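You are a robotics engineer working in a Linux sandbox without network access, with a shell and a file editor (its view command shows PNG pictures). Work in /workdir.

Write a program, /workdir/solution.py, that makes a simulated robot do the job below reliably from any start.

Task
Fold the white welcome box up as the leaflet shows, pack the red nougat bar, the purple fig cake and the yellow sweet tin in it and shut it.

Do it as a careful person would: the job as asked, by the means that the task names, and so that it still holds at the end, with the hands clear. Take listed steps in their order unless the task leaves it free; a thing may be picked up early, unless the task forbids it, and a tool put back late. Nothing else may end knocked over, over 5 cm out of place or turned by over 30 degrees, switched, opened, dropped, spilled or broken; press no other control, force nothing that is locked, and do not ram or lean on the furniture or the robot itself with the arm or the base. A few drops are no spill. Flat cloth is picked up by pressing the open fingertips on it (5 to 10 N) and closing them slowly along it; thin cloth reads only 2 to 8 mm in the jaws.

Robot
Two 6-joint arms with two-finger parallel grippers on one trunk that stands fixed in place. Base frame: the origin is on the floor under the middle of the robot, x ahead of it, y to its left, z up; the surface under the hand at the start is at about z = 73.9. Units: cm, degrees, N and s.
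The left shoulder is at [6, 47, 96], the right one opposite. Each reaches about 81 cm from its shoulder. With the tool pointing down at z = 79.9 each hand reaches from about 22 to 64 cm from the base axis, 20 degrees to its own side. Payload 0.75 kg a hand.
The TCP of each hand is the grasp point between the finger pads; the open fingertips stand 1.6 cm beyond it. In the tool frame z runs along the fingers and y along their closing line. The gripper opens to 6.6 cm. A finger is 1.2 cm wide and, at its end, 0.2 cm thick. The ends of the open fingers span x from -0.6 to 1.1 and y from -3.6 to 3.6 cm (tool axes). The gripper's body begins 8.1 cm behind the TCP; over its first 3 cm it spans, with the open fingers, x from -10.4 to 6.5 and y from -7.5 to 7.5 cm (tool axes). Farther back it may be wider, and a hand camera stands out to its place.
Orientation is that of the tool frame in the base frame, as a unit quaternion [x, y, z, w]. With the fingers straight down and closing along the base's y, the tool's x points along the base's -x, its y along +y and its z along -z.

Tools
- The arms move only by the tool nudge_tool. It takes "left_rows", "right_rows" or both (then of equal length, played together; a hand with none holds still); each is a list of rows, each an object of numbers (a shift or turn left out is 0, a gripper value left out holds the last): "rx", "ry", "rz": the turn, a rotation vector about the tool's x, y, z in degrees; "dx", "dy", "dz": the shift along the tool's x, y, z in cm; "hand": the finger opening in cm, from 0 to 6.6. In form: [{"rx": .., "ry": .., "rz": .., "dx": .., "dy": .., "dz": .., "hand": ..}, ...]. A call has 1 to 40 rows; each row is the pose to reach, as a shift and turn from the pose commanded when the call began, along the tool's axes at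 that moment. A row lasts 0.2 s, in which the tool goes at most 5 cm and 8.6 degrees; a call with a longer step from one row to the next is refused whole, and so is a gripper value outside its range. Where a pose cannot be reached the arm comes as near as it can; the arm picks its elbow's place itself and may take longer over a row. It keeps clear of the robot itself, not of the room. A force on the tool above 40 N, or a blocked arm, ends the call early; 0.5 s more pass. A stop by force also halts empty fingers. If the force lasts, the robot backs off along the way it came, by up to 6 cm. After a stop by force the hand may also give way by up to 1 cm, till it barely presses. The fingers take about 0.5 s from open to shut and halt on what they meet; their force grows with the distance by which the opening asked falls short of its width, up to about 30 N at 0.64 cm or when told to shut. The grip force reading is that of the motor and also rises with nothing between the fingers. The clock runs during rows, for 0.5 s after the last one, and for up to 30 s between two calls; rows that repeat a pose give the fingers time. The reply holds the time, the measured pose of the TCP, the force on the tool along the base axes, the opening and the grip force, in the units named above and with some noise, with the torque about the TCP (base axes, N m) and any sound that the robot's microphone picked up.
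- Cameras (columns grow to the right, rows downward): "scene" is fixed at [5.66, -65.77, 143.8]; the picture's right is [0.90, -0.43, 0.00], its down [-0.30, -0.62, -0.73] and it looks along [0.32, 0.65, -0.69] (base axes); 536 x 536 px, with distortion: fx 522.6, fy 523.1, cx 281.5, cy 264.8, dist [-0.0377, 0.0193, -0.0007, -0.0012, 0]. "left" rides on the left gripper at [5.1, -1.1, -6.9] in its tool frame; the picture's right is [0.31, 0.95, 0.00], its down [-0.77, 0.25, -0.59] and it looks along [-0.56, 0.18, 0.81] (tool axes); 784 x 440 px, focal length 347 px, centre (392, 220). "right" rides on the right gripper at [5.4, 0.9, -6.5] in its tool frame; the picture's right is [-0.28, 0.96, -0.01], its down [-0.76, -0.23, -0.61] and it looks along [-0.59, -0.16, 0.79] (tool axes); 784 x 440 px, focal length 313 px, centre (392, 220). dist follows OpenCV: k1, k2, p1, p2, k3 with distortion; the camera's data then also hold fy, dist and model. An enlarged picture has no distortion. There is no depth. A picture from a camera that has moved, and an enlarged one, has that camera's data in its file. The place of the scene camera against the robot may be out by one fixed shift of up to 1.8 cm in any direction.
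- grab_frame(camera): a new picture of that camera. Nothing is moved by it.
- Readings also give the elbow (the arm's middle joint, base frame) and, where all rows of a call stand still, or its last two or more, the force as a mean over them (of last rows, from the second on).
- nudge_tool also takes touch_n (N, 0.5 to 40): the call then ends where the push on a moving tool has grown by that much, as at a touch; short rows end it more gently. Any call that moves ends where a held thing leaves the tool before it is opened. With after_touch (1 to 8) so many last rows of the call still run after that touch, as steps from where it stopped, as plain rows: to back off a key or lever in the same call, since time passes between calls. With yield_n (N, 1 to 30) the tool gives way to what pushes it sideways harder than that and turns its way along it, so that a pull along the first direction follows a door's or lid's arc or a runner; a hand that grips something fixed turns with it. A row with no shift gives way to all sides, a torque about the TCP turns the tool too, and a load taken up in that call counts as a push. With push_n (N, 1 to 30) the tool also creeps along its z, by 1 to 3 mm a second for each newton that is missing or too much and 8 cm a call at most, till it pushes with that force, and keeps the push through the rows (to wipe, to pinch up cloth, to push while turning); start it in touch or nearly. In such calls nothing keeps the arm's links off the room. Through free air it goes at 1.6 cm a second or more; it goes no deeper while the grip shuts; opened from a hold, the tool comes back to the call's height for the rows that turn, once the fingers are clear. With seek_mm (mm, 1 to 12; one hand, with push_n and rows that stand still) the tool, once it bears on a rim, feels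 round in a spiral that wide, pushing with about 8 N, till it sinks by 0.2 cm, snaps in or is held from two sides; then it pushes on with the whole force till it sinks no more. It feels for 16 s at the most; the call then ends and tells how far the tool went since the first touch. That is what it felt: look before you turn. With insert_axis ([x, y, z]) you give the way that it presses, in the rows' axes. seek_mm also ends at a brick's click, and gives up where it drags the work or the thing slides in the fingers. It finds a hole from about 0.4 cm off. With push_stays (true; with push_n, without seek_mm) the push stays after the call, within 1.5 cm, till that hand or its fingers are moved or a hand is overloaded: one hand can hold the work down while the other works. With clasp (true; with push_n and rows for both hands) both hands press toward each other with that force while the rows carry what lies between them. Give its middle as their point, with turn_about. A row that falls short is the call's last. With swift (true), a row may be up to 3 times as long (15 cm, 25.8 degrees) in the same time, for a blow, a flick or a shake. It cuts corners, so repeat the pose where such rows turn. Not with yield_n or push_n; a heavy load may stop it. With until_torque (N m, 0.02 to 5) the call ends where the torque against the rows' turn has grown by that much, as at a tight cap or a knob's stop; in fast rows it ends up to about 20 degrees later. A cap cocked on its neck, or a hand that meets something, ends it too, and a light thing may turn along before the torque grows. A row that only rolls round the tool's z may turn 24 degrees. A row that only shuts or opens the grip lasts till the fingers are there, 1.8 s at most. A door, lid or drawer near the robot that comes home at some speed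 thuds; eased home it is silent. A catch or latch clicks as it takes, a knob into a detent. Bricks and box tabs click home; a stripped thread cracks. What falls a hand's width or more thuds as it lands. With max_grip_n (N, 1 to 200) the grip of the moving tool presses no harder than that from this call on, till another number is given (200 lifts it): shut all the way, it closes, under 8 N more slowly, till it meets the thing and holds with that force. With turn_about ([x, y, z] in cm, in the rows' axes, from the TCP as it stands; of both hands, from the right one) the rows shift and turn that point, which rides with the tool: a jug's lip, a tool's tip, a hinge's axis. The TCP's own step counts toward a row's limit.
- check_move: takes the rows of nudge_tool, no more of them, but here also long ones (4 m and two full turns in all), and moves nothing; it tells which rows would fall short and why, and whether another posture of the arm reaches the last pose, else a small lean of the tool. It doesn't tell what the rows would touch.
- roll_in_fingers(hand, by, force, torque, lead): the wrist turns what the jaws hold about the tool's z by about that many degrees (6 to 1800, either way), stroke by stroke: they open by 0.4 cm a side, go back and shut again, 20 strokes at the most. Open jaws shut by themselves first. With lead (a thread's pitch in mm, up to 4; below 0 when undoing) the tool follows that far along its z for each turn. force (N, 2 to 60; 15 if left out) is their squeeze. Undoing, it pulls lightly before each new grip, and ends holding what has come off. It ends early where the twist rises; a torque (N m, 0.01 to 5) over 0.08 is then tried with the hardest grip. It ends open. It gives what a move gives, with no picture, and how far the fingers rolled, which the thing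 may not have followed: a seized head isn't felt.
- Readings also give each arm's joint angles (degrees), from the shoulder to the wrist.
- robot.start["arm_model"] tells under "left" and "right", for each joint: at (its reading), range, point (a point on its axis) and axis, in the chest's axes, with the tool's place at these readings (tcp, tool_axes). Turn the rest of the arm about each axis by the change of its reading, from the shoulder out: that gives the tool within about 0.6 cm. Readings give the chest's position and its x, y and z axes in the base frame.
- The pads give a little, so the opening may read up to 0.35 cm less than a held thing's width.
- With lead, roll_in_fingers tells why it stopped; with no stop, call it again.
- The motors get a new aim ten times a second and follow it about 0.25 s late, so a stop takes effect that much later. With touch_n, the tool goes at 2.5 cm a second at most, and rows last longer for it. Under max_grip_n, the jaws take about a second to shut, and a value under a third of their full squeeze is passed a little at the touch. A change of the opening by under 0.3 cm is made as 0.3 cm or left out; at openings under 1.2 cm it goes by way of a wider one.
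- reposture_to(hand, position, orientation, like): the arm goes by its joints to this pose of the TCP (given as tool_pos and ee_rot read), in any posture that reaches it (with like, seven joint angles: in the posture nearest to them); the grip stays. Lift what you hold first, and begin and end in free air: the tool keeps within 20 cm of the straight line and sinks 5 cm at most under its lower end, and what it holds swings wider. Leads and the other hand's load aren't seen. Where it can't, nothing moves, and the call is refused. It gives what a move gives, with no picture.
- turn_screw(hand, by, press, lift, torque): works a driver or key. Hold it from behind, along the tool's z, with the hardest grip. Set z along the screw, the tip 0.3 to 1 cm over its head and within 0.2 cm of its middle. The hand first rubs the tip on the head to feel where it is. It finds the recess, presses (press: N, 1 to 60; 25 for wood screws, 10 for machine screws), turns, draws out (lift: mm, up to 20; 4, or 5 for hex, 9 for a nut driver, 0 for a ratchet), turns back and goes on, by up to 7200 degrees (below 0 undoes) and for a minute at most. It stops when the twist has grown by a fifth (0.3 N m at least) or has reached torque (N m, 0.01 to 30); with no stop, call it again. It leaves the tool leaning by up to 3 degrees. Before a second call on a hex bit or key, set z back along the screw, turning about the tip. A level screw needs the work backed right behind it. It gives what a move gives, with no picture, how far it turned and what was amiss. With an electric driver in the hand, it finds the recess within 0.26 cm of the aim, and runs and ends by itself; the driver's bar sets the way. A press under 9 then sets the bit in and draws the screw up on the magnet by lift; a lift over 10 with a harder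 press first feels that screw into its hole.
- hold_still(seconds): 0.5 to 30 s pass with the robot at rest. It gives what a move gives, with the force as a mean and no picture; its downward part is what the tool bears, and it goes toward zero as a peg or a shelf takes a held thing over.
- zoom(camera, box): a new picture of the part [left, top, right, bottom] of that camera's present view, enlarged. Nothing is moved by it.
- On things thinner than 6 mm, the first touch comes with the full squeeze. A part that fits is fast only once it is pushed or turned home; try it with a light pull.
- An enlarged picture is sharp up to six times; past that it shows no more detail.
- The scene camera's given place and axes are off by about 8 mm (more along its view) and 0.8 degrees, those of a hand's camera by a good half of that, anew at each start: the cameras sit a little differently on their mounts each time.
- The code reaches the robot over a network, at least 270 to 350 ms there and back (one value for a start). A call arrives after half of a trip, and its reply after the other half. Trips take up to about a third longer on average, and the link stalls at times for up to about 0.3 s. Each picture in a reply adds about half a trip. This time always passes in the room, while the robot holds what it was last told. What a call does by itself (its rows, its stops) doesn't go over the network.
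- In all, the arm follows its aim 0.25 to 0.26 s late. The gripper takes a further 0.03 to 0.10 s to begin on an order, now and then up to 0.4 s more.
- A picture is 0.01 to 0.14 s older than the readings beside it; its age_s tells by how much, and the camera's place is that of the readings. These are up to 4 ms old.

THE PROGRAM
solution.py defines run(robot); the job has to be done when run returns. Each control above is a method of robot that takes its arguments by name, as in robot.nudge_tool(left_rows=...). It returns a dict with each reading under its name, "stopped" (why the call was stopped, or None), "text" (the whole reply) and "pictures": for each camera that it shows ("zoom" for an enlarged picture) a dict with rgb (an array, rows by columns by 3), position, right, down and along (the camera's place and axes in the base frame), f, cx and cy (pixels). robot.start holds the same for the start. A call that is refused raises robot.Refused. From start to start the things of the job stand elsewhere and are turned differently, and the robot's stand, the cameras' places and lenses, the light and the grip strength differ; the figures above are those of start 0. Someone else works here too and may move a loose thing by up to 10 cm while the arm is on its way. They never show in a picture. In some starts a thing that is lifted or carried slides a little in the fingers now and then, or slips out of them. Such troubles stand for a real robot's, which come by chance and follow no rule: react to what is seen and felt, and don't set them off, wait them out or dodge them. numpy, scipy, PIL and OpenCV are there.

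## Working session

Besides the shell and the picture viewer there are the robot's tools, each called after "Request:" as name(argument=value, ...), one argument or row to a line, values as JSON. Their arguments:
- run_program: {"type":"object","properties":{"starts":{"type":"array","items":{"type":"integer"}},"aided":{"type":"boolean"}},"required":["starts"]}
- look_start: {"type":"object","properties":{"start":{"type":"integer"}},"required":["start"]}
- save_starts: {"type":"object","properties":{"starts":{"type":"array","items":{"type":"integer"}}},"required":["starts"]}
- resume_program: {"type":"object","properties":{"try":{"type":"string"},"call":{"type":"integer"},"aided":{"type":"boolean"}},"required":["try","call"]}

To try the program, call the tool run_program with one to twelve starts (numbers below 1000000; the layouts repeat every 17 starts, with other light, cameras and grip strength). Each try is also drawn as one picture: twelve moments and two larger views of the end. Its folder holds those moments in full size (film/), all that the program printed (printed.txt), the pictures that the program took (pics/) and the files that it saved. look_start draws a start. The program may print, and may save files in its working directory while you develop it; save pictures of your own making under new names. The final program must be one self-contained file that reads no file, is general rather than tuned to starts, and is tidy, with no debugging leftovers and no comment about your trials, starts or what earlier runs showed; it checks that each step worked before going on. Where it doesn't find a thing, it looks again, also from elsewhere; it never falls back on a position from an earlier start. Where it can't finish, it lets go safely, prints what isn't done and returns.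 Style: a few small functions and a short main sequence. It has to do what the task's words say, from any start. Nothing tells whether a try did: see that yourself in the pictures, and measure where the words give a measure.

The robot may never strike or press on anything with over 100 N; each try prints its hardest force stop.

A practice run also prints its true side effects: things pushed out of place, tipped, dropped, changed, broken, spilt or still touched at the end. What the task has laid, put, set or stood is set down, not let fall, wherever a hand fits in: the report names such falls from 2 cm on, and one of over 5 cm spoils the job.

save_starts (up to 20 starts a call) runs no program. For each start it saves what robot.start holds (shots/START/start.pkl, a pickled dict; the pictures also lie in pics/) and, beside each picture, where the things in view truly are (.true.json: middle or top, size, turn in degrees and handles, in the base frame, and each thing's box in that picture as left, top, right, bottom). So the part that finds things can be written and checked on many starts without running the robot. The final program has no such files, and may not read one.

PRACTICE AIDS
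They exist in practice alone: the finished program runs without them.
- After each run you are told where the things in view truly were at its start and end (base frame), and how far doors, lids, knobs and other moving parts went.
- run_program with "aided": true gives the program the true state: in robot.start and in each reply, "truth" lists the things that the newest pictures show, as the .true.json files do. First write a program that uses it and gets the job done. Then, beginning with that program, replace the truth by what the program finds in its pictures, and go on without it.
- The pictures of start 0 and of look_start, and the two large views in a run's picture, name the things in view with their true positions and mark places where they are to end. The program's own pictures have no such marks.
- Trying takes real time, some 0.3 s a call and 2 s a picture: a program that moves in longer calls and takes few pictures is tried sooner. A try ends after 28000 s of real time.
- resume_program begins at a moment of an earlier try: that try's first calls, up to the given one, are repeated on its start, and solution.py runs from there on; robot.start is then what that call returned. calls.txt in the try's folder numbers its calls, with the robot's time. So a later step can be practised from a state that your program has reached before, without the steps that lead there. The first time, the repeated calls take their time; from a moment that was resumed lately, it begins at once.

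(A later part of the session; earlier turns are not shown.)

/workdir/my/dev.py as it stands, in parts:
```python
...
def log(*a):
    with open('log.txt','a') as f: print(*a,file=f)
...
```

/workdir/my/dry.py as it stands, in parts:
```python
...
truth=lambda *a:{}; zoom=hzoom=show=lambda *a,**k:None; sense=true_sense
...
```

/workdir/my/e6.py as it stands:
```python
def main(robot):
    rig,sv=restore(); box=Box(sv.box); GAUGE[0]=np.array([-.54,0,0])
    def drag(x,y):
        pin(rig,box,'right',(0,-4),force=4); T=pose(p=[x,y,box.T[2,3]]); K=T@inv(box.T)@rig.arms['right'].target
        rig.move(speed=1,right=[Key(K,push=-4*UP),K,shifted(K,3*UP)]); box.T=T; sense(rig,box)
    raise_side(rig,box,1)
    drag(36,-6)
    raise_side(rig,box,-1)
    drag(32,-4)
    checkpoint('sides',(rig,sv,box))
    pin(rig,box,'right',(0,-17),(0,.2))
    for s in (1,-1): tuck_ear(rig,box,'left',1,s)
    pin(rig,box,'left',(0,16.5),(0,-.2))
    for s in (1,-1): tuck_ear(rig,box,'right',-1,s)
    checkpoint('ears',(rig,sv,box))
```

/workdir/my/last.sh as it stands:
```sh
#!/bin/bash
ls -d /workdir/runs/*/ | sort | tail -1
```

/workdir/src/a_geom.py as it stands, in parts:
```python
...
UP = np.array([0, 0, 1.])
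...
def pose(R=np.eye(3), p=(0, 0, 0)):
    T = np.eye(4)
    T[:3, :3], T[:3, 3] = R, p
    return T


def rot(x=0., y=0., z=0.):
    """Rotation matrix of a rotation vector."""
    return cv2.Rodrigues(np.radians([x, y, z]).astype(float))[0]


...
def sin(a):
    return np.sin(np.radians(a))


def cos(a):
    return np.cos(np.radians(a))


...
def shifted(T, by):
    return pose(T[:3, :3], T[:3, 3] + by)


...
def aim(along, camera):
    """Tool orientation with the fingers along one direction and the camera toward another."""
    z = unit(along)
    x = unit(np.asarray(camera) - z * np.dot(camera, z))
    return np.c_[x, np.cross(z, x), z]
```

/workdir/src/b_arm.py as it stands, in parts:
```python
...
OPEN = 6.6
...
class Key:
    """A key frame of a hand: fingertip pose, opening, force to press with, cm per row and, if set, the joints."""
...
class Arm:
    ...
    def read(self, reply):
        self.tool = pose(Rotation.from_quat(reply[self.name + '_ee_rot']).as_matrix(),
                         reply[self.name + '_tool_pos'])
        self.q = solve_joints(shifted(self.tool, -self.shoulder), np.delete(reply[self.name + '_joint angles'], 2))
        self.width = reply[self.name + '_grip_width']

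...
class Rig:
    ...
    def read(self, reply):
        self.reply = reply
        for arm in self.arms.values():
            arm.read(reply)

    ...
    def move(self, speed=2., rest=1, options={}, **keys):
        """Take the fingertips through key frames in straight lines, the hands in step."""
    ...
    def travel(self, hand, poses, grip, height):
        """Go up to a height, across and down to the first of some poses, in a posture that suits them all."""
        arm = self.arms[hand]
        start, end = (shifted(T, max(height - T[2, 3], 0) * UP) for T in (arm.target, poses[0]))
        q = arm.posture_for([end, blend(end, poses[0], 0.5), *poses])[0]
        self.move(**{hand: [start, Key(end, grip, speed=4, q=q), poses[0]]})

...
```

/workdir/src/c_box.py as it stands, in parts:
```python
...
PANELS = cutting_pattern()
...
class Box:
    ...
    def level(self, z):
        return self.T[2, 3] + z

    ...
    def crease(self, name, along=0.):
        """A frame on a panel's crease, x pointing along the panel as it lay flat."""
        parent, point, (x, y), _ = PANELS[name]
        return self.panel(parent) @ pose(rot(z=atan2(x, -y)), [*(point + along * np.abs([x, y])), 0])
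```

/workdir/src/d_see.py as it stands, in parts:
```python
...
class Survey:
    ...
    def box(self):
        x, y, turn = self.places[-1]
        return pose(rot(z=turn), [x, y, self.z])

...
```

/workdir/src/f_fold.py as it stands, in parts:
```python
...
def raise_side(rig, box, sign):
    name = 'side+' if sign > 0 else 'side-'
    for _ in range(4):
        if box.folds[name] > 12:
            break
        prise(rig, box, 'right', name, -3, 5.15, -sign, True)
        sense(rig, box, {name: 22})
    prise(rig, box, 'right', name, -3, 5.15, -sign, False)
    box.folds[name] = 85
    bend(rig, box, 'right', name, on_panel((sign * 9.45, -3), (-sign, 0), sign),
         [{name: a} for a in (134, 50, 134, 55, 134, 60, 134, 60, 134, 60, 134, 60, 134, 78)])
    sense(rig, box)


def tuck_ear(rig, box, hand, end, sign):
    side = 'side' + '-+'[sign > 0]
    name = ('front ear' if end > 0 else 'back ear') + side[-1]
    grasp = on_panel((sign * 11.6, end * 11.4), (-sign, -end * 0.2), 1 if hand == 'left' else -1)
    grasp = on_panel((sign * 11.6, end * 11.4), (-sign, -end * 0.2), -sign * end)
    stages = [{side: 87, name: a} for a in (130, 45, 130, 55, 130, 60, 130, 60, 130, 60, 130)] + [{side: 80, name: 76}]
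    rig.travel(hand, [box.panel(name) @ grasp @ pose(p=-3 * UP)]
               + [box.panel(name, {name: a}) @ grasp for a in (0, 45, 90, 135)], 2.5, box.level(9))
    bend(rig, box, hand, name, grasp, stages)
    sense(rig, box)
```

```bash
cd /workdir && cat my/dev.py my/dry.py my/build.py my/e1.py my/env.py my/res.sh my/lay.py; ls start0/pics shots | head -60
```

```text
# ---- development harness
import pickle, base64, time, zlib, traceback
np.set_printoptions(precision=2,suppress=True,linewidth=220)
TRUE_NAMES={'front wall':'front','wall top':'top','inner wall':'inner','back wall':'back','lid':'lid','lid flap':'flap','left side':'side+','right side':'side-','left front ear':'front ear+','right front ear':'front ear-','left back ear':'back ear+','right back ear':'back ear-','left lid wing':'wing+','right lid wing':'wing-'}
def log(*a):
    with open('log.txt','a') as f: print(*a,file=f)
class Spy:
    def __init__(s,robot,n=0): s._r=robot; s.n=n; s.start=robot.start; s.Refused=robot.Refused; s.truth=robot.start.get('truth'); s.scene=robot.start.get('pictures',{}).get('scene'); s.t=0
    def __getattr__(s,k):
        def f(**kw):
            r=getattr(s._r,k)(**kw); s.n+=1; s.truth=r.get('truth',s.truth); s.t=r.get('time',s.t)
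            for l in r['text'].split('\n'):
                if any(w in l for w in ('sound','heard','click','thud','stopped')): log('   !!',s.n,l[:200])
            return r
        return f
def truth(quiet=False):
    if not SPY.truth: return {}
    t={x['name'][18:]:x for x in SPY.truth if x['name'].startswith('white')}; b=t.get('',{})
    f={TRUE_NAMES[n]:x['now'] for n,x in t.items() if n in TRUE_NAMES}
    if not quiet: log('   TRUTH #%d %.0fs'%(SPY.n,SPY.t),b.get('centre'),wrap(b.get('yaw',180)-180),b.get('tilt'),' '.join('%s=%.0f'%(n.replace(' ear','E'),f[n]) for n in NAMES if abs(f.get(n,0))>0.9))
    return f
def show(rig,B=np.eye(4),hands=HANDS):
    for h in hands:
        a=rig.arms[h]; T=inv(B)@a.tip_pose(); log('  ',h[0],'tip',T[:3,3],'err',(T-inv(B)@a.tip_pose(a.goal))[:3,3],'F',rig.reply[h+'_contact_force'],'w',a.width,'q',np.round(a.q).astype(int))
def zoom(p,half=16):
    c=SPY.scene; d=np.asarray(p)-c['position']; z=d@c['along']
    u=c['cx']+c['f']*(d@c['right'])/z; v=c['cy']+c['f']*(d@c['down'])/z; k=c['f']*half/z
    return SPY.zoom(camera='scene',box=[int(max(0,u-k)),int(max(0,v-k)),int(min(536,u+k)),int(min(536,v+k))])
class _P(pickle.Pickler):
    def persistent_id(s,o):
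        if o is SPY: return 'SPY'
        if isinstance(o,type) and globals().get(o.__name__) is o and o.__module__==Rig.__module__: return o.__name__
class _U(pickle.Unpickler):
    def persistent_load(s,k): return globals()[k]
def checkpoint(name,state):
    with open(f'ck_{name}.pkl','wb') as f: _P(f).dump((SPY.n,{k:v for k,v in SPY.scene.items() if k!='rgb'},state))
    log('CHECKPOINT',name,'call',SPY.n,'time',SPY.t)
def restore():
    import io
    SPY.n,SPY.scene,state=_U(io.BytesIO(zlib.decompress(base64.b64decode(CK)))).load(); return state
def run(robot):
    global SPY
    SPY=Spy(robot)
    try: main(SPY)
    except Exception: log(traceback.format_exc()[-900:])
    truth()
def finger(R,p,side=0,grip=OPEN,x=0):
    return pose(R,np.asarray(p,float)-R@[x,side*grip/2,0])
def hzoom(rig,h,p,k=70):
    a=rig.arms[h]; d=apply(inv(a.camera()),p); f={'left':347,'right':313}[h]
    u=np.clip(392+f*d[0]/d[2],k*1.7,784-k*1.7); v=np.clip(220+f*d[1]/d[2],k,440-k)
    return SPY.zoom(camera=h,box=[int(u-k*1.7),int(v-k),int(u+k*1.7),int(v+k)])
_read=Rig.read
def _logged(s,reply):
    _read(s,reply)
    with open('servo.txt','a') as f:
        for h,a in s.arms.items(): print(*np.round([h=='left',*solve_joints(shifted(a.command,-a.shoulder)),*a.q,*a.goal,*a.push,*reply[h+'_contact_force'],*reply[h+'_torque']],3),file=f)
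Rig.read=_logged
def truebox(sv):
    b=[x for x in SPY.truth if x['name']=='white welcome box'][0]
    return pose(rot(z=b['yaw']-180),[*b['centre'][:2],sv.z])
GAUGE=[np.zeros(3)]
def true_pose(z):
    t={x['name'][18:]:x for x in SPY.truth if x['name'].startswith('white')}; f=truth(1)
    A=[[0,0]] if '' in t else []; Bp=[t['']['centre'][:2]] if '' in t else []
    for n,p in (('left side',(8.15,0)),('right side',(-8.15,0)),('front wall',(0,8.65)),('back wall',(0,-8.65))):
        if n in t: A.append(p); Bp.append(t[n]['pivot'][:2])
    if 'lid flap' in t and abs(f.get('back',9))<3 and abs(f.get('lid',9))<3: A.append((0,-30.05)); Bp.append(t['lid flap']['pivot'][:2])
    A=np.array(A)@[1,1j]; Bp=np.array(Bp)@[1,1j]; r=np.sum((Bp-Bp.mean())*np.conj(A-A.mean())); r/=abs(r); c=Bp.mean()-r*A.mean()
    return pose(rot(z=np.degrees(np.angle(r))),[c.real,c.imag,z])
def true_sense(rig,box,expect={}):
    if DRY: box.folds.update(expect); return
    zoom(apply(box.T,[0,-5,3]),28); box.folds.update(truth())
    box.T=shifted(true_pose(box.T[2,3]),GAUGE[0])
DRY=False
if 'sense' not in globals(): sense=true_sense
"""dry.py EXP.py CK.pkl : kinematic dry run with clearances"""
import sys
exec(open('/workdir/my/env.py').read())
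DRY=True
def boxes(w):
    B=[((-2.4,1.4),(-7.5,7.5),(8.9,11.3)),((-11,-2),(-3.2,3.2),(10.5,15)),((3.3,6.5),(-2.3,2.3),(7.4,11.5)),((-3,3.5),(-3.7,3.7),(11,24))]
    for s in np.arange(0,9,1.):
        for k in (-1,1): B.append(((-min(.55+.42*(s+.5),3.2),.55+.19*min(s+.5,5)),tuple(sorted((k*w/2,k*(w/2+min(.15+.445*(s+.5),2.7))))),(s,s+1)))
    B=np.array(B,float); B[:,2]=-B[:,2,::-1]; return B
def pts(B): return np.concatenate([np.stack(np.meshgrid(*[np.linspace(a,b,2+int((b-a)/1.5)) for a,b in bb]),-1).reshape(-1,3) for bb in B])
def sdf(B,P):
    d=np.maximum(B[None,:,:,0]-P[:,None],P[:,None]-B[None,:,:,1]); return (norm(np.maximum(d,0),axis=2)+np.minimum(d.max(2),0)).min(1)
G=np.mgrid[-14:14:.5,-35:20:.5].reshape(2,-1).T+.01
PP={n:np.r_[np.c_[G[within_outline(PANELS[n][3],G)],np.zeros(within_outline(PANELS[n][3],G).sum())],EDGE_POINT[EDGE_PANEL==NAMES.index(n)]] for n in NAMES}
def links(a,q):
    p=chain(q)[1]+a.shoulder; return np.r_[np.linspace(p[1],p[2],10),np.linspace(p[2],p[3],12)]
Q={h:[] for h in HANDS}; BOX=[None]; TOT=[0]
_aim=Arm.aim_at
def aim_at(s,q,push,trim=0): Q[s.name].append(q); return _aim(s,q,push,trim)
Arm.aim_at=aim_at
def send(rig,rows,options={}):
    import inspect
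    fr=[f for f in inspect.stack()[2:] if f.function not in('<module>','main')]
    box=next((f.frame.f_locals['box'] for f in inspect.stack() if isinstance(f.frame.f_locals.get('box'),Box)),None)
    n=len(next(iter(rows.values()))); TOT[0]+=n*.2+.9
    m=dict(hands=99,table=99,plat=99,leaf=99,body=99,fing=99); who={}
    for i in range(n):
        S={}
        for h,a in rig.arms.items():
            q=Q[h][i] if h in rows else a.goal; w=rows[h][i][1] if h in rows else a.grip
            T=a.tip_pose(q); B=boxes(max(w,0)); S[h]=(T,B,apply(T,pts(B)),links(a,q))
        (T1,B1,P1,L1),(T2,B2,P2,L2)=S.values()
        m['hands']=min(m['hands'],sdf(B1,apply(inv(T1),P2)).min(),sdf(B1,apply(inv(T1),L2)).min()-3.3,sdf(B2,apply(inv(T2),L1)).min()-3.3,norm(L1[:,None]-L2,axis=2).min()-6.6)
        for h in rows:
            T,B,P,L=S[h]; z0=box.T[2,3] if box else 74
            m['table']=min(m['table'],apply(T,pts(B[:4]))[:,2].min()-z0,L[:,2].min()-3.3-z0)
            m['plat']=min(m['plat'],np.maximum(P[:,0]-16,P[:,2]-84).min(),np.maximum(L[12:,0]-16,L[12:,2]-84).min()-3.3)
            A=np.r_[P,L+[3.3,0,0]]; m['leaf']=min(m['leaf'],np.max([50+(A[:,2]-z0)*.36-A[:,0],A[:,2]-z0-27,A[:,1]-12],0).min())
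            if box:
                F=panel_frames(box.folds)
                for j,nm in enumerate(NAMES):
                    X=apply(inv(T)@box.T@F[j],PP[nm])
                    for k,bb in (('body',B[:4]),('fing',B[4:])):
                        d=sdf(bb,X).min()
                        if k=='body': d=min(d,norm(apply(inv(T),L)[:,None]-X[::5],axis=2).min()-3.3)
                        if d<m[k]: m[k]=d; who[k]=nm
    o=' '.join(f"{k}={v:.1f}{who.get(k,'')}" for k,v in m.items() if v<(3 if k!='fing' else .6 if fr and fr[0].function=='travel' else -99))
    for h in rows:
        a=rig.arms[h]; q=np.array(Q[h]); r=min(a.room(x) for x in q); pm=abs(q[:,4]).min()
        if r<8: o+=f' {h} room={r:.0f} {np.round(min(q,key=a.room))}'
        if pm<10 and not(fr and fr[0].function=='travel'): o+=f' {h} pitch={pm:.0f}'
        a.q=a.goal; a.grip=rows[h][-1][1]; a.width=max(a.grip,.2); Q[h].clear()
    if o or '-v' in sys.argv: print('>'.join(f.function for f in fr[::-1]),''.join(h[0] for h in rows),n,o,[np.round(rig.arms[h].q).astype(int).tolist() for h in rows] if '-v' in sys.argv else '')
Rig.send=send; Rig.picture=lambda s,c:None
truth=lambda *a:{}; zoom=hzoom=show=lambda *a,**k:None; sense=true_sense
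checkpoint=lambda n,s:print('--',n,'%.0fs'%TOT[0])
restore=lambda:loadck(sys.argv[2])
exec(open(sys.argv[1]).read())
try: main(None)
except Failed as e: print(traceback.format_exc()[-700:])
print('time',TOT)
"""build.py EXP.py [CHECKPOINT.pkl]: development build.  build.py final: the tidy program."""
import sys,glob,base64,zlib
src=''.join(open(f).read() for f in sorted(glob.glob('/workdir/src/*.py')))
if sys.argv[1]=='final':
    src=''.join(l for l in src.splitlines(True) if not l.rstrip().endswith('# DEV')).rstrip()+'\n'
else:
    src=src.replace('def run(robot)','def real_run(robot)')+open('/workdir/my/dev.py').read()+open(sys.argv[1]).read()
    if len(sys.argv)>2: src+='\nCK=%r\n'%base64.b64encode(zlib.compress(open(sys.argv[2],'rb').read()))
compile(src,'solution.py','exec')
open('/workdir/solution.py','w').write(src)
def looking(arm,target,eye,camera):
    R=aim(np.subtract(target,eye),camera)@rot(z=90)
    return pose(R,eye)@inv(arm.mount)@pose(p=arm.tip)
def main(robot):
    rig=Rig(robot); sv=Survey(rig); L,R=rig.arms['left'],rig.arms['right']
    rig.move(speed=4,joints=True,left=pose(aim(-UP,[-1,0,0]),[30,40,100]),right=Key(looking(R,[38,-18,74],[33,-20,116],[-1,0,0]),OPEN))
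    t=time.process_time(); sv.look('right',True); log(sv.places,time.process_time()-t)
    for h,s in (('right',-1),('left',1)):
        arm=rig.arms[h]; first=h=='left'; tip=False
        Ts=[]
        for az,tilt,hgt in ((180,0,24),(90,20,14),(270,0,14),(0,0,16),(135,10,12),(225,25,10),(45,0,14),(315,30,10),(180,35,10),(90,40,12),(270,40,8)):
            Rt=aim([0.2*cos(az)+.1,0.2*sin(az)-s*np.tan(np.radians(tilt)),-1],[cos(az),sin(az),0]); al=Rt@arm.mount[:3,2]; cam=Rt@(arm.mount[:3,3]-TIP)
            p=np.array([0,s*2,0])-cam-al*(hgt+cam[2])/-al[2]*0.8; p[2]=hgt
            T=sv.box@pose(Rt,p)
            if arm.reaches(T) and al[2]<-.5 and T[0,3]>24: Ts.append(T)
        Ts=Ts[:1]+sorted(Ts[1:],key=lambda T:arm.joints_for(T)[5]); log(len(Ts))
        for T in Ts:
            rig.move(speed=4,joints=True,rest=2,**{h:Key(T,OPEN)}); show(rig,sv.box,[h])
            sv.look(h,first); first=False
        rig.move(speed=4,joints=True,**{h:sv.box@pose(aim(-UP,[-1,0,0]),[0,0,7])}); calibrate_tip(rig,arm)
        rig.move(speed=4,joints=True,**{h:pose(aim(-UP,[-1,0,0]),[32,s*35,95])})
        log(arm.errors,sv.places,sv.z)
    checkpoint('cal',(rig,sv))
import glob as _g
exec(compile(''.join(open(f).read() for f in sorted(_g.glob('/workdir/src/*.py')))+open('/workdir/my/dev.py').read(),'/workdir/solution.py','exec'))
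log=print
import json
from PIL import Image
def loadpic(f):
    c=json.load(open(f[:-4]+'.json')); c={k:(np.array(v) if isinstance(v,list) else v) for k,v in c.items()}; c['rgb']=np.array(Image.open(f).convert('RGB')); return c
class _S: pass
SPY=_S()
def loadck(f): return _U(open(f,'rb')).load()[2]
#!/bin/bash
# res.sh [cols] [width]: log and montage of the last run
cd /workdir; d=$(my/last.sh); cut -c1-220 $d/log.txt
python3 - "$d" ${1:-4} ${2:-460} <<'PY'
import sys,glob
from PIL import Image, ImageDraw
d,cols,w=sys.argv[1],int(sys.argv[2]),int(sys.argv[3]); h=int(w*440/784)
fs=[f for f in sorted(glob.glob(d+'/pics/*.png')) if '/000_' not in f][-24:]
ims=[]
for f in fs:
    i=Image.open(f).convert('RGB')
    if i.size[0]<1.4*i.size[1]: k=int(i.size[0]*440/784); t=(i.size[1]-k)//2; i=i.crop((0,t,i.size[0],t+k))
    i=i.resize((w,h),Image.LANCZOS); ImageDraw.Draw(i).text((3,3),f.split('/')[-1],fill=(255,0,0)); ims.append(i)
if ims:
    W=Image.new('RGB',(w*min(cols,len(ims)),h*((len(ims)+cols-1)//cols)))
    for j,i in enumerate(ims): W.paste(i,(w*(j%cols),h*(j//cols)))
    W.save('my/m.png')
PY
import json,glob,sys,os
for s in sorted(map(int,os.listdir('/workdir/shots')),key=lambda s:(s%17,s)):
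    t={}
    for f in glob.glob(f'/workdir/shots/{s}/pics/*.true.json'):
        for x in json.load(open(f))['things']: t[x['name']]=x
    o=f'{s:2d} '
    for n,x in sorted(t.items(),key=lambda k:k[0][::-1]):
        if not n.startswith('white welcome box '): o+=f"{n.split()[-1]}({x['centre'][0]:.0f},{x['centre'][1]:.0f},{x['yaw']:.0f}) "
        if 'dish' in n or 'leaf' in n: sz=globals().setdefault('S',{}).setdefault(n,set()).add(tuple(x['size']))
    if s>=17: print(o)
print(S)
shots:
0
1
10
11
12
13
14
15
16
17
18
19
2
20
21
22
23
24
25
26
27
28
29
3
30
31
32
33
37
4
45
46
5
6
7
8
9

start0/pics:
000_left.json
000_left.png
000_right.json
000_right.png
000_scene.json
000_scene.png
```

View /workdir/start0/pics/000_scene.png

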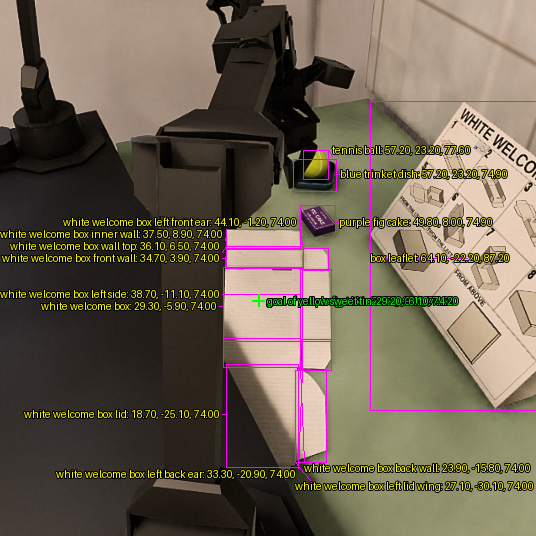

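```bash
cd /workdir && python3 my/dry.py my/e6.py runs/008_start11/ck_cal.pkl -v 2>&1 | tail -40
```

```text
raise_side>prise>travel r 21 fing=0.5side+ [[47, 51, 68, 2, 61, -45]]
raise_side>prise r 7  [[47, 52, 68, 2, 61, -45]]
raise_side>prise r 3  [[47, 52, 68, 2, 61, -45]]
raise_side>prise r 17  [[64, 42, 99, -74, 39, 31]]
raise_side>prise r 4  [[62, 39, 98, -63, 37, 20]]
raise_side>prise>travel r 16 fing=0.3side+ [[47, 51, 68, 2, 61, -45]]
raise_side>prise r 7  [[47, 51, 68, 2, 60, -45]]
raise_side>prise r 3  [[47, 51, 68, 2, 60, -45]]
raise_side>prise r 14  [[50, 47, 76, -1, 54, -41]]
raise_side>bend r 6  [[48, 48, 72, 3, 61, -45]]
raise_side>bend r 11 table=2.1 body=2.1floor [[66, 42, 101, -74, 39, 35]]
Traceback (most recent call last):
  File "/workdir/my/dry.py", line 59, in <module>
    try: main(None)
         ~~~~^^^^^^
  File "<string>", line 6, in main
  File "/workdir/solution.py", line 733, in raise_side
  File "/workdir/solution.py", line 717, in bend
  File "/workdir/solution.py", line 274, in move
    for arm in self.arms.values():
        ^^^^^^^^^^^^^^^^^^^^^^^^^^
Failed: the right arm cannot reach a pose

time [31.700000000000006]
```

```bash
cd /workdir && cat my/e5.py; for d in 021 022 023; do echo == $d; grep -v '^   [lr] tip' runs/${d}_start11/log.txt | cut -c1-150 | head -40; done
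```

```text
def main(robot):
    rig,sv=restore(); B=sv.box; R=rig.arms['right']; L=rig.arms['left']
    def Rr(a): return rot(y=-a)@aim(-UP,[0,-1,0])
    sr=1 if Rr(0)[0,1]<0 else -1   # finger on the -X side
    P=lambda a,p,g:B@finger(Rr(a),p,sr,g)
    RL=lambda b:aim([0,-sin(b),-cos(b)],[-1,0,0]); sd=1 if RL(20)[2,1]<0 else -1
    Q=lambda b,*p:B@finger(RL(b),p,sd)
    rig.move(speed=4,joints=True,right=Key(P(-4,[7.0,-6,6],OPEN),OPEN),left=Key(Q(50,12,15,8),OPEN))
    rig.move(right=P(-4,[6.9,-6,1],OPEN),left=Q(50,12,15,1)); rig.settle(*HANDS); zoom(B[:3,3]+[8,0,0],12)
    rig.move(speed=.3,rest=2,right=[P(-4,[6.9,-6,.2],OPEN),Key(P(-4,[6.9,-6,.2],OPEN),push=[0,0,-12])],left=Q(50,12,14.8,.22))
    rig.move(rest=3,right=Key(R.tip_pose(R.goal),5.6,[0,0,-12])); show(rig,B); log(rig.reply['right_grip_force'])
    rig.move(speed=.3,right=Key(P(5,[7.3,-6,.2],5.8),5.6,[0,0,-12])); truth(); log(rig.reply['right_grip_force'])
    rig.move(speed=.6,left=Q(50,12,12.6,.22)); show(rig,B); truth(); rig.picture('left')
    rig.move(speed=.5,right=Key(P(10,[7.3,-6,.2],OPEN),OPEN,[0,0,-12])); truth()
    rig.move(speed=.5,left=Q(50,11,12.6,.3))
    checkpoint('w',(rig,sv))
    def E(a,r=4): return Q(50,11,8.33+r*cos(a)+.2*sin(a),r*sin(a)-.2*cos(a))
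    a0=10
    for a,back in ((30,8),(45,10),(60,15),(90,35),(110,50),(130,65),(150,80)):
        rig.move(speed=.8,left=[E(x) for x in np.linspace(a0,a,5)]); truth()
        rig.move(speed=.8,left=[E(x) for x in np.linspace(a,back,5)]); truth(); a0=back
        if a in (90,150): rig.picture('left'); robot.hold_still(seconds=20); truth()
    zoom(B[:3,3]+[8,0,0],16)
    checkpoint('w2',(rig,sv))
== 021
   !! 121 stopped in row 7 (right hand): the held thing left the tool; the commanded pose is now the measured one
   1.1 2.3 [1.7, 0.5, 2.9] [ 49.  46.  78.   2.  55. -42.]
   TRUTH #122 252s [30.6, -5.9, 73.8] -2.0 0 side+=72
   0.19 33.1 [9.1, 10.4, -5.4] [ 50.  43.  82.  -1.  53. -38.]
   TRUTH #124 256s [30.7, -5.8, 74.5] -3.0 4 side+=85 side-=2
   TRUTH #125 258s [29.5, -5.7, 73.9] -2.0 0 side+=45 side-=1
   TRUTH #126 279s [29.5, -5.7, 73.9] -2.0 0 side+=45 side-=1
   0.19 32.8 [3.9, 8.2, 2.3] [ 60.  37.  96. -29.  38.  -8.]
   TRUTH #128 284s [29.8, -5.0, 73.8] -3.0 0 side+=109 side-=1
   TRUTH #129 287s [27.7, -5.2, 73.9] -2.0 0 side+=54 side-=1
   TRUTH #130 307s [27.7, -5.2, 73.9] -2.0 0 side+=54 side-=1
   0.19 32.9 [1.2, 1.6, 5.1] [ 66.  38. 101. -49.  37.  15.]
   TRUTH #132 313s [27.9, -4.7, 73.9] -3.0 0 side+=119 side-=1
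   TRUTH #133 315s [26.0, -4.8, 73.9] -1.0 0 side+=61
   TRUTH #134 336s [26.0, -4.8, 73.9] -1.0 0 side+=61
   0.19 33.2 [-0.6, 0.2, 4.9] [ 75.  41. 104. -70.  44.  40.]
   TRUTH #136 342s [26.3, -4.4, 73.8] -2.0 0 side+=134
   TRUTH #137 345s [24.2, -4.3, 73.8] 0.0 0 side+=69
   TRUTH #138 366s [24.2, -4.3, 73.8] 0.0 0 side+=69
   TRUTH #141 397s [24.2, -4.3, 73.8] 0.0 0 side+=69
   TRUTH #142 428s [24.2, -4.3, 73.8] 0.0 0 side+=69
CHECKPOINT c call 142 time 428.3
   TRUTH #142 428s [24.2, -4.3, 73.8] 0.0 0 side+=69
== 022
   TRUTH #146 435s [24.2, -4.3, 73.8] 0.0 0 side+=69
   !! 150 stopped in row 7 (right hand): the force on the tool passed its limit at 59 N (the readings are from after the stop); the commanded pose is 
,left=[Q(0,4,.5),Key(Q(0,4,.5),push=[0,0,-15])])
    ~~~~~~~~^^^^^^^^^^^^^^^^^^^^^^^^^^^^^^^^^^^^^^^^^^^^^^^^^^^^^^^^^^^^^^^^^^^^^^^^^
  File "solution.py", line 227, in move
    self.send({h: [(self.arms[h].aim_at(q, push), grip) for q, push, grip in rows[1:] + rows[-1:] * rest]
    ~~~~~~~~~^^^^^^^^^^^^^^^^^^^^^^^^^^^^^^^^^^^^^^^^^^^^^^^^^^^^^^^^^^^^^^^^^^^^^^^^^^^^^^^^^^^^^^^^^^^^
               for h, rows in plan.items()}, options)
               ^^^^^^^^^^^^^^^^^^^^^^^^^^^^^^^^^^^^^^
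  File "solution.py", line 259, in send
    played = played[self.play(hands, played[:40], options):]
                    ~~~~~~~~~^^^^^^^^^^^^^^^^^^^^^^^^^^^^^
  File "solution.py", line 276, in play
    raise Failed(reason)
<run_path>.Failed: stopped in row 7 (right hand): the force on the tool passed its limit at 59 N (the readings are from after the stop); the commanded

   TRUTH #152 446s [24.7, -3.4, 73.8] -1.0 0 side+=69
== 023
   [11.6, 2.5, 15.9] [ 51.  24. 114.  21.  25. -56.]
   TRUTH #148 441s [21.6, -4.0, 73.9] -2.0 0 side+=66
   TRUTH #149 444s [21.6, -4.0, 73.9] -2.0 0 side+=69
   [4.3, 0.4, 7.8] [ 57.  24. 119.  20.  21. -50.]
   TRUTH #150 447s [21.5, -4.1, 73.9] -3.0 0 side+=134
   TRUTH #151 450s [21.4, -4.4, 73.9] -5.0 0 side+=73
   [3.8, 1.9, 9.3] [ 57.  23. 121.  20.  18. -46.]
   TRUTH #152 454s [21.4, -4.5, 73.9] -6.0 0 side+=137 frontE+=-2 backE+=-2
   TRUTH #153 458s [21.3, -4.9, 73.9] -8.0 0 side+=77 frontE+=-1 backE+=-1
   [5.4, 0.9, 11.2] [ 58.  22. 124.  20.  16. -43.]
   TRUTH #154 462s [21.2, -5.0, 73.9] -8.0 0 side+=138 frontE+=-3 backE+=-3
   TRUTH #155 466s [21.1, -5.5, 73.9] -11.0 0 side+=79 frontE+=-1 backE+=-1
   [4.5, 1.0, 9.6] [ 58.  22. 123.  20.  17. -42.]
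   TRUTH #156 471s [21.0, -5.6, 73.8] -11.0 0 side+=136 frontE+=-2 backE+=-2
   TRUTH #159 506s [21.0, -5.8, 73.9] -13.0 0 side+=80 frontE+=-1 backE+=-1
   TRUTH #160 537s [21.0, -5.8, 73.9] -13.0 0 side+=80 frontE+=-1 backE+=-1
CHECKPOINT d call 161 time 536.8
   TRUTH #161 537s [21.0, -5.8, 73.9] -13.0 0 side+=80 frontE+=-1 backE+=-1
```

```bash
cd /workdir && python3 - <<'E'
s=open('src/f_fold.py').read()
s=s.replace("(134, 50, 134, 55, 134, 60, 134, 60, 134, 60, 134, 60, 134, 78)","(134, 70, 134, 72, 134, 75, 134, 76, 134, 77, 134, 79)")
i=s.index('def tuck_ear')
s=s[:i]+'''def tuck_ear(rig, box, hand, name, camera):
    """Take an ear round its crease with one finger, the other behind the side, and nip the two together."""
    side = PANELS[name][0]
    box.folds[side] = 86
    C = box.crease(name, np.sign(PANELS[side][1][0]) * 11.6)

    def key(a, away=0):
        middle, down = rot(y=-a / 2) @ UP, [0, -np.sign(C[2, 1]), 0]
        reach = 3.2 * sin(a / 2) - (0.9 if camera > 0 else 1.2) - 0.15 * cos(a / 2) - away
        return Key(C @ pose(aim(down, camera * middle), reach * middle), 6.4 * cos(a / 2) + 0.2)

    rig.travel(hand, [key(0, 1.5).T] + [key(a).T for a in (0, 60, 120, 180)], OPEN, box.level(9))
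    for top in (130, 150, 165, 178, 178):
        rig.move(speed=1, rest=3, **{hand: [key(a) for a in np.linspace(box.folds[name], top, 12)]})
        truth(); log(rig.arms[hand].width, rig.reply[hand + '_grip_force'])  # DEV
        box.folds[name] = 55
        rig.move(speed=1, **{hand: [key(a) for a in np.linspace(top, 55, 8)]})
        truth()  # DEV
    rig.move(**{hand: shifted(key(55, 0.3).T, 4 * UP)})
    sense(rig, box)


'''
open('src/f_fold.py','w').write(s)
s=open('my/e6.py').read()
s=s.replace("for s in (1,-1): tuck_ear(rig,box,'left',1,s)","for s in '+-': tuck_ear(rig,box,'left','front ear'+s,1)").replace("for s in (1,-1): tuck_ear(rig,box,'right',-1,s)","for s in '+-': tuck_ear(rig,box,'right','back ear'+s,1)")
open('my/e6.py','w').write(s)
E
python3 my/dry.py my/e6.py runs/008_start11/ck_cal.pkl -v 2>&1 | grep -v 'bend r 1[01] ' | tail -70
```

```text
raise_side>prise r 14  [[50, 47, 76, -1, 54, -41]]
raise_side>bend r 6  [[48, 48, 72, 3, 61, -45]]
raise_side>bend r 13 leaf=2.4 [[44, 59, 54, 12, 80, -51]]
raise_side>bend r 13 table=2.1 body=2.1floor [[66, 42, 101, -74, 39, 35]]
raise_side>bend r 13 leaf=2.8 [[44, 57, 56, 11, 77, -50]]
raise_side>bend r 13 table=2.1 body=2.1floor [[66, 42, 101, -74, 39, 35]]
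raise_side>bend r 13 table=3.0 body=3.0floor [[45, 55, 60, 10, 73, -50]]
raise_side>bend r 13 table=2.1 body=2.1floor [[66, 42, 101, -74, 39, 35]]
raise_side>bend r 13 table=3.0 body=3.0floor [[46, 54, 62, 9, 72, -49]]
raise_side>bend r 13 table=2.1 body=2.1floor [[66, 42, 101, -74, 39, 35]]
raise_side>bend r 13 table=2.9 body=3.0floor [[46, 53, 63, 8, 71, -49]]
raise_side>bend r 13 table=2.1 body=2.1floor [[66, 42, 101, -74, 39, 35]]
raise_side>bend r 12  [[46, 52, 65, 7, 68, -48]]
drag>pin>travel r 11  [[57, 37, 94, -1, 46, -34]]
drag>pin r 6  [[57, 38, 94, -1, 45, -34]]
drag r 10  [[52, 38, 88, -1, 52, -39]]
raise_side>prise>travel r 10 plat=1.5 fing=0.5side- [[65, 34, 103, -6, 40, -22]]
raise_side>prise r 7 plat=1.5 [[65, 35, 103, -6, 39, -22]]
raise_side>prise r 3 plat=1.5 [[65, 35, 103, -6, 39, -22]]
raise_side>prise r 17 plat=2.2 [[48, 54, 72, 30, 85, -54]]
raise_side>prise r 4  [[49, 49, 76, 28, 82, -53]]
raise_side>prise>travel r 15 plat=1.7 fing=0.3side- [[65, 34, 102, -6, 40, -22]]
raise_side>prise r 7 plat=1.7 [[65, 35, 102, -6, 39, -22]]
raise_side>prise r 3 plat=1.7 [[65, 35, 102, -6, 39, -22]]
raise_side>prise r 14 plat=2.4 [[61, 36, 98, -1, 43, -29]]
raise_side>bend r 6  [[63, 34, 101, -8, 40, -22]]
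raise_side>bend r 9 table=2.1 body=2.1floor [[46, 58, 66, 29, 87, -54]]
raise_side>bend r 12 plat=0.5 [[71, 33, 107, -33, 35, 5]]
raise_side>bend r 12 table=2.1 plat=1.2 body=2.1floor [[46, 58, 66, 29, 87, -54]]
raise_side>bend r 12 plat=0.8 [[70, 33, 106, -29, 35, 1]]
raise_side>bend r 12 table=2.1 plat=1.6 body=2.1floor [[46, 58, 66, 29, 87, -54]]
drag>pin>travel r 10  [[52, 40, 88, -1, 49, -39]]
drag>pin r 6  [[52, 42, 88, -1, 48, -39]]
drag r 10  [[57, 37, 90, -1, 51, -33]]
-- sides 156s
pin>travel r 12  [[41, 23, 123, 18, 24, -66]]
pin r 6  [[41, 25, 123, 19, 23, -67]]
tuck_ear>travel l 14 leaf=0.0 [[-46, 59, 47, -6, 76, -49]]
tuck_ear l 27 leaf=0.8 [[-50, 55, 53, -6, 74, -117]]
2.904756875140477 0.0
tuck_ear l 16 leaf=2.8 [[-49, 53, 57, -6, 71, -78]]
tuck_ear l 15 leaf=2.8 [[-50, 56, 51, -6, 75, -128]]
1.8564418886561327 0.0
tuck_ear l 16 leaf=2.8 [[-49, 53, 57, -6, 71, -78]]
tuck_ear l 15 leaf=2.8 [[-50, 57, 50, -6, 75, -135]]
1.035367630208331 0.0
tuck_ear l 16 leaf=2.8 [[-49, 53, 57, -6, 71, -78]]
tuck_ear l 26 leaf=2.8 [[-50, 58, 48, -6, 76, -141]]
0.31169540119861505 0.0
tuck_ear l 16 leaf=2.8 [[-49, 53, 57, -6, 71, -78]]
tuck_ear l 26 leaf=2.8 [[-50, 58, 48, -6, 76, -141]]
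0.31169540119861505 0.0
tuck_ear l 16 leaf=2.8 [[-49, 53, 57, -6, 71, -78]]
tuck_ear l 3  [[-48, 50, 55, -6, 76, -78]]
tuck_ear>travel l 36 plat=1.3 [[-71, 34, 95, 1, 49, 103]]
tuck_ear l 27 plat=1.5 left room=4 [-68.  37.  88.   2.  53. 171.] [[-68, 37, 88, 2, 53, 171]]
2.904756875140477 0.0
tuck_ear l 16 plat=1.5 left room=4 [-68.  37.  88.   2.  53. 171.] [[-68, 35, 92, 1, 51, 134]]
Traceback (most recent call last):
  File "/workdir/my/dry.py", line 59, in <module>
    try: main(None)
         ~~~~^^^^^^
  File "<string>", line 12, in main
  File "/workdir/solution.py", line 751, in tuck_ear
  File "/workdir/solution.py", line 274, in move
    for arm in self.arms.values():
        ^^^^^^^^^^^^^^^^^^^^^^^^^^
Failed: the left arm cannot reach a pose

time [231.49999999999994]
```

```bash
cd /workdir && sed -i "s/'+s,1)/'+s,-1)/" my/e6.py && python3 my/dry.py my/e6.py runs/008_start11/ck_cal.pkl -v 2>&1 | sed -n '/-- sides/,$p' | grep -v '^[0-9]' | awk '!s[$1 $2 $4]++ || /travel/' | tail -40
```

```text
-- sides 156s
pin>travel r 12  [[41, 23, 123, 18, 24, -66]]
pin r 6  [[41, 25, 123, 19, 23, -67]]
tuck_ear>travel l 33  [[-47, 59, 46, -6, 78, 131]]
tuck_ear l 27  [[-50, 56, 51, -7, 75, 63]]
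tuck_ear l 16  [[-49, 54, 56, -7, 73, 101]]
tuck_ear>travel l 28 plat=-0.1 [[-71, 34, 96, 2, 48, -77]]
tuck_ear l 27 plat=-0.1 [[-67, 38, 88, 1, 53, -8]]
tuck_ear l 16 plat=0.4 [[-67, 35, 93, 1, 50, -46]]
tuck_ear l 3 plat=2.0 [[-67, 30, 92, 1, 55, -46]]
pin>travel l 16  [[-48, 31, 108, -18, 34, 50]]
pin l 6  [[-48, 32, 108, -18, 32, 51]]
tuck_ear>travel r 23  [[43, 44, 76, 2, 60, -139]]
tuck_ear r 27  [[47, 42, 79, 2, 59, -70]]
tuck_ear r 16  [[45, 40, 82, 2, 57, -110]]
tuck_ear>travel r 28 plat=-0.1 [[69, 23, 116, -7, 37, 73]]
tuck_ear r 27 plat=-0.1 [[66, 27, 108, -6, 40, 4]]
tuck_ear r 16 plat=0.4 [[65, 25, 112, -6, 38, 41]]
tuck_ear r 3 plat=2.0 [[65, 19, 112, -6, 45, 41]]
-- ears 386s
time [386.4000000000003]
```

```bash
cd /workdir && sed -i "s/drag(32,-4)/drag(33.8,-3)/" my/e6.py && python3 my/dry.py my/e6.py runs/008_start11/ck_cal.pkl 2>&1 | sed -n '/-- sides/,$p' | grep -v '^[0-9]' | awk '!s[$0]++' | tail; python3 my/build.py my/e6.py runs/008_start11/ck_cal.pkl
```

```text
tuck_ear r 27 plat=0.3 
tuck_ear r 16 plat=2.1 
tuck_ear r 15 plat=1.7 
tuck_ear r 16 plat=1.7 
tuck_ear r 15 plat=1.5 
tuck_ear r 16 plat=1.5 
tuck_ear r 26 plat=1.5 
tuck_ear r 3 plat=2.1 
-- ears 386s
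time [386.2000000000003]
```

Request:
resume_program(
  try="008_start11",
  call=63,
  aided=true,
)

```text
start 11: the program ran to its end; ended at 400 s after 116 calls; force stops 0; side effects: none; picture: runs/025_start11/film.png
truly, at the start (base frame, cm): white welcome box middle [31.9, -5.5, 73.8], turned -180.0 degrees; red nougat bar middle [23.4, 24.8, 74.6], turned -79.0 degrees; white welcome box inside top [31.9, -5.7, 74.0], turned -180.0 degrees; purple fig cake middle [32.1, 43.4, 74.7], turned -91.0 degrees; yellow sweet tin middle [33.0, 29.5, 74.7], turned 93.0 degrees; white welcome box left side middle [42.6, -5.5, 73.8], turned to -0.0 degrees (shut 90.0, open 0.0); white welcome box front wall middle [31.9, 5.7, 73.8], turned to -0.0 degrees (shut 90.0, open 0.0); white welcome box left front ear middle [42.6, 5.7, 73.8], turned to -0.0 degrees (shut 90.0, open 0.0); white welcome box wall top middle [31.9, 8.6, 73.8], turned to -0.0 degrees (shut 90.0, open 0.0); white welcome box back wall middle [31.9, -16.8, 73.8], turned to -0.0 degrees (shut 90.0, open 0.0); white welcome box right side middle [21.2, -5.5, 73.8], turned to -0.0 degrees (shut 90.0, open 0.0); white welcome box left back ear middle [42.6, -16.7, 73.8], turned to 0.0 degrees (shut 90.0, open 0.0); white welcome box inner wall middle [31.9, 11.4, 73.8], turned to -0.0 degrees (shut 90.0, open 0.0); white welcome box right front ear middle [21.2, 5.7, 73.8], turned to -0.0 degrees (shut 90.0, open 0.0); tennis ball middle [55.2, 31.5, 77.4], turned 118.0 degrees; white welcome box right back ear middle [21.2, -16.7, 73.8], turned to 0.0 degrees (shut 90.0, open 0.0)
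truly, at the end (base frame, cm): white welcome box middle [35.2, -5.6, 73.9], turned 178.0 degrees; red nougat bar middle [23.4, 24.8, 74.6], turned -79.0 degrees; white welcome box inside top [35.2, -5.8, 74.0], turned 178.0 degrees; purple fig cake middle [32.1, 43.4, 74.7], turned -91.0 degrees; yellow sweet tin middle [33.0, 29.5, 74.7], turned 93.0 degrees; white welcome box back wall middle [34.7, -16.8, 73.8], turned to -0.0 degrees (shut 90.0, open 0.0); white welcome box lid middle [34.3, -27.5, 73.8], turned to 0.0 degrees (shut 90.0, open 0.0); white welcome box left lid wing middle [44.0, -28.2, 73.9], turned to 0.0 degrees (shut 90.0, open 0.0); white welcome box right lid wing middle [24.6, -27.4, 73.9], turned to 0.0 degrees (shut 90.0, open 0.0); white welcome box left back ear middle [45.4, -17.2, 73.9], turned to 0.3 degrees (shut 90.0, open 0.0); white welcome box right back ear middle [24.1, -16.3, 73.9], turned to 0.4 degrees (shut 90.0, open 0.0); white welcome box lid flap middle [33.9, -37.7, 73.9], turned to 0.0 degrees (shut 90.0, open 0.0); white welcome box left side middle [45.9, -6.0, 73.9], turned to 0.0 degrees (shut 90.0, open 0.0); white welcome box right side middle [24.5, -5.2, 73.9], turned to 0.0 degrees (shut 90.0, open 0.0); white welcome box front wall middle [35.6, 5.6, 73.9], turned to 0.0 degrees (shut 90.0, open 0.0); tennis ball middle [55.2, 31.5, 77.4], turned 118.0 degrees
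truly, parts that move: white welcome box left side turns from 90 (shut) to 0 (open) degrees: -0 at the start, -0 to 0.3 on the way, 0 at the end; white welcome box front wall turns from 90 (shut) to 0 (open) degrees: -0 at the start, -0 to 0.1 on the way, 0 at the end; white welcome box left front ear turns from 90 (shut) to 0 (open) degrees: -0 at the start, -0 to 0.1 on the way, 0.1 at the end; white welcome box wall top turns from 90 (shut) to 0 (open) degrees: -0 at the start, -0 to -0 on the way, -0 at the end; white welcome box back wall turns from 90 (shut) to 0 (open) degrees: -0 at the start, -0 to 0.1 on the way, -0 at the end; white welcome box right side turns from 90 (shut) to 0 (open) degrees: -0 at the start, -0 to -0 on the way, 0 at the end; white welcome box left back ear turns from 90 (shut) to 0 (open) degrees: 0 at the start, 0 to 0.3 on the way, 0.3 at the end; white welcome box inner wall turns from 90 (shut) to 0 (open) degrees: -0 at the start, -0 to -0 on the way, -0 at the end
```

```bash
cd /workdir; my/res.sh
```

```text
   TRUTH #70 146s [32.1, -5.5, 73.8] 0.0 0 
   TRUTH #72 148s [31.9, -5.7, 73.9] -1.0 0 
   TRUTH #76 161s [31.9, -5.7, 73.8] -1.0 0 
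   TRUTH #78 162s [31.7, -5.6, 73.9] -1.0 0 
   TRUTH #82 175s [31.9, -5.6, 73.8] -1.0 0 
   TRUTH #84 176s [31.7, -5.6, 73.9] -1.0 0 
   TRUTH #90 192s [31.9, -5.6, 73.8] -2.0 0 
   TRUTH #92 193s [31.8, -5.6, 73.9] -2.0 0 
   TRUTH #96 205s [32.1, -5.7, 73.8] -2.0 0 
   TRUTH #98 211s [31.9, -5.7, 73.9] -2.0 0 
   TRUTH #99 214s [31.9, -5.7, 73.9] -2.0 0 
   TRUTH #100 218s [31.9, -5.7, 73.9] -2.0 0 
   TRUTH #101 221s [31.9, -5.7, 73.9] -2.0 0 
   TRUTH #102 224s [31.9, -5.7, 73.9] -2.0 0 
   TRUTH #103 228s [31.9, -5.7, 73.9] -2.0 0 
   TRUTH #104 231s [31.9, -5.7, 73.9] -2.0 0 
   TRUTH #105 235s [31.9, -5.7, 73.9] -2.0 0 
   TRUTH #106 238s [31.9, -5.7, 73.9] -2.0 0 
   TRUTH #107 241s [31.9, -5.7, 73.8] -2.0 0 
   TRUTH #108 244s [31.9, -5.7, 73.8] -2.0 0 
   TRUTH #109 247s [31.9, -5.7, 73.8] -2.0 0 
   TRUTH #111 251s [31.9, -5.7, 73.8] -2.0 0 
   TRUTH #115 259s [35.2, -5.6, 73.9] -2.0 0 
   TRUTH #122 273s [35.2, -5.6, 73.9] -2.0 0 
   TRUTH #124 275s [35.2, -5.6, 73.9] -2.0 0 
   TRUTH #131 291s [35.2, -5.6, 73.9] -2.0 0 
   TRUTH #133 293s [35.2, -5.6, 73.9] -2.0 0 
   TRUTH #140 309s [35.2, -5.6, 73.9] -2.0 0 
   TRUTH #142 311s [35.2, -5.6, 73.9] -2.0 0 
   TRUTH #149 327s [35.2, -5.6, 73.9] -2.0 0 
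   TRUTH #151 328s [35.2, -5.6, 73.9] -2.0 0 
   TRUTH #158 344s [35.2, -5.6, 73.9] -2.0 0 
   TRUTH #160 349s [35.2, -5.6, 73.9] -2.0 0 
   TRUTH #161 352s [35.2, -5.6, 73.9] -2.0 0 
   TRUTH #162 355s [35.2, -5.6, 73.9] -2.0 0 
   TRUTH #163 358s [35.2, -5.6, 73.9] -2.0 0 
   TRUTH #164 361s [35.2, -5.6, 73.9] -2.0 0 
   TRUTH #165 364s [35.2, -5.6, 73.9] -2.0 0 
   TRUTH #166 367s [35.2, -5.6, 73.9] -2.0 0 
   TRUTH #167 370s [35.2, -5.6, 73.9] -2.0 0 
   TRUTH #168 374s [35.2, -5.6, 73.9] -2.0 0 
   TRUTH #169 377s [35.2, -5.6, 73.9] -2.0 0 
   TRUTH #170 380s [35.2, -5.6, 73.9] -2.0 0 
   TRUTH #171 383s [35.2, -5.6, 73.9] -2.0 0 
   TRUTH #173 386s [35.2, -5.6, 73.9] -2.0 0 
   TRUTH #177 394s [35.2, -5.6, 73.9] -2.0 0 
CHECKPOINT sides call 177 time 393.8
Traceback (most recent call last):
  File "solution.py", line 803, in run
    try: main(SPY)
         ~~~~^^^^^
  File "solution.py", line 847, in main
    for s in '+-': tuck_ear(rig,box,'left','front ear'+s,-1)
                   ~~~~~~~~^^^^^^^^^^^^^^^^^^^^^^^^^^^^^^^^^
  File "solution.py", line 749, in tuck_ear
    rig.travel(hand, [key(0, 1.5).T] + [key(a).T for a in (0, 60, 120, 180)], OPEN, box.level(9))
    ~~~~~~~~~~^^^^^^^^^^^^^^^^^^^^^^^^^^^^^^^^^^^^^^^^^^^^^^^^^^^^^^^^^^^^^^^^^^^^^^^^^^^^^^^^^^^
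  File "solution.py", line 283, in travel
    self.move(**{hand: [start, Key(end, grip, speed=4, q=q), poses[0]]})
    ~~~~~~~~~^^^^^^^^^^^^^^^^^^^^^^^^^^^^^^^^^^^^^^^^^^^^^^^^^^^^^^^^^^^
  File "solution.py", line 274, in move
    raise Failed(f'the {h} arm cannot reach a pose')
<run_path>.Failed: the left arm cannot reach a pose

   TRUTH #179 400s [35.2, -5.6, 73.9] -2.0 0 
```

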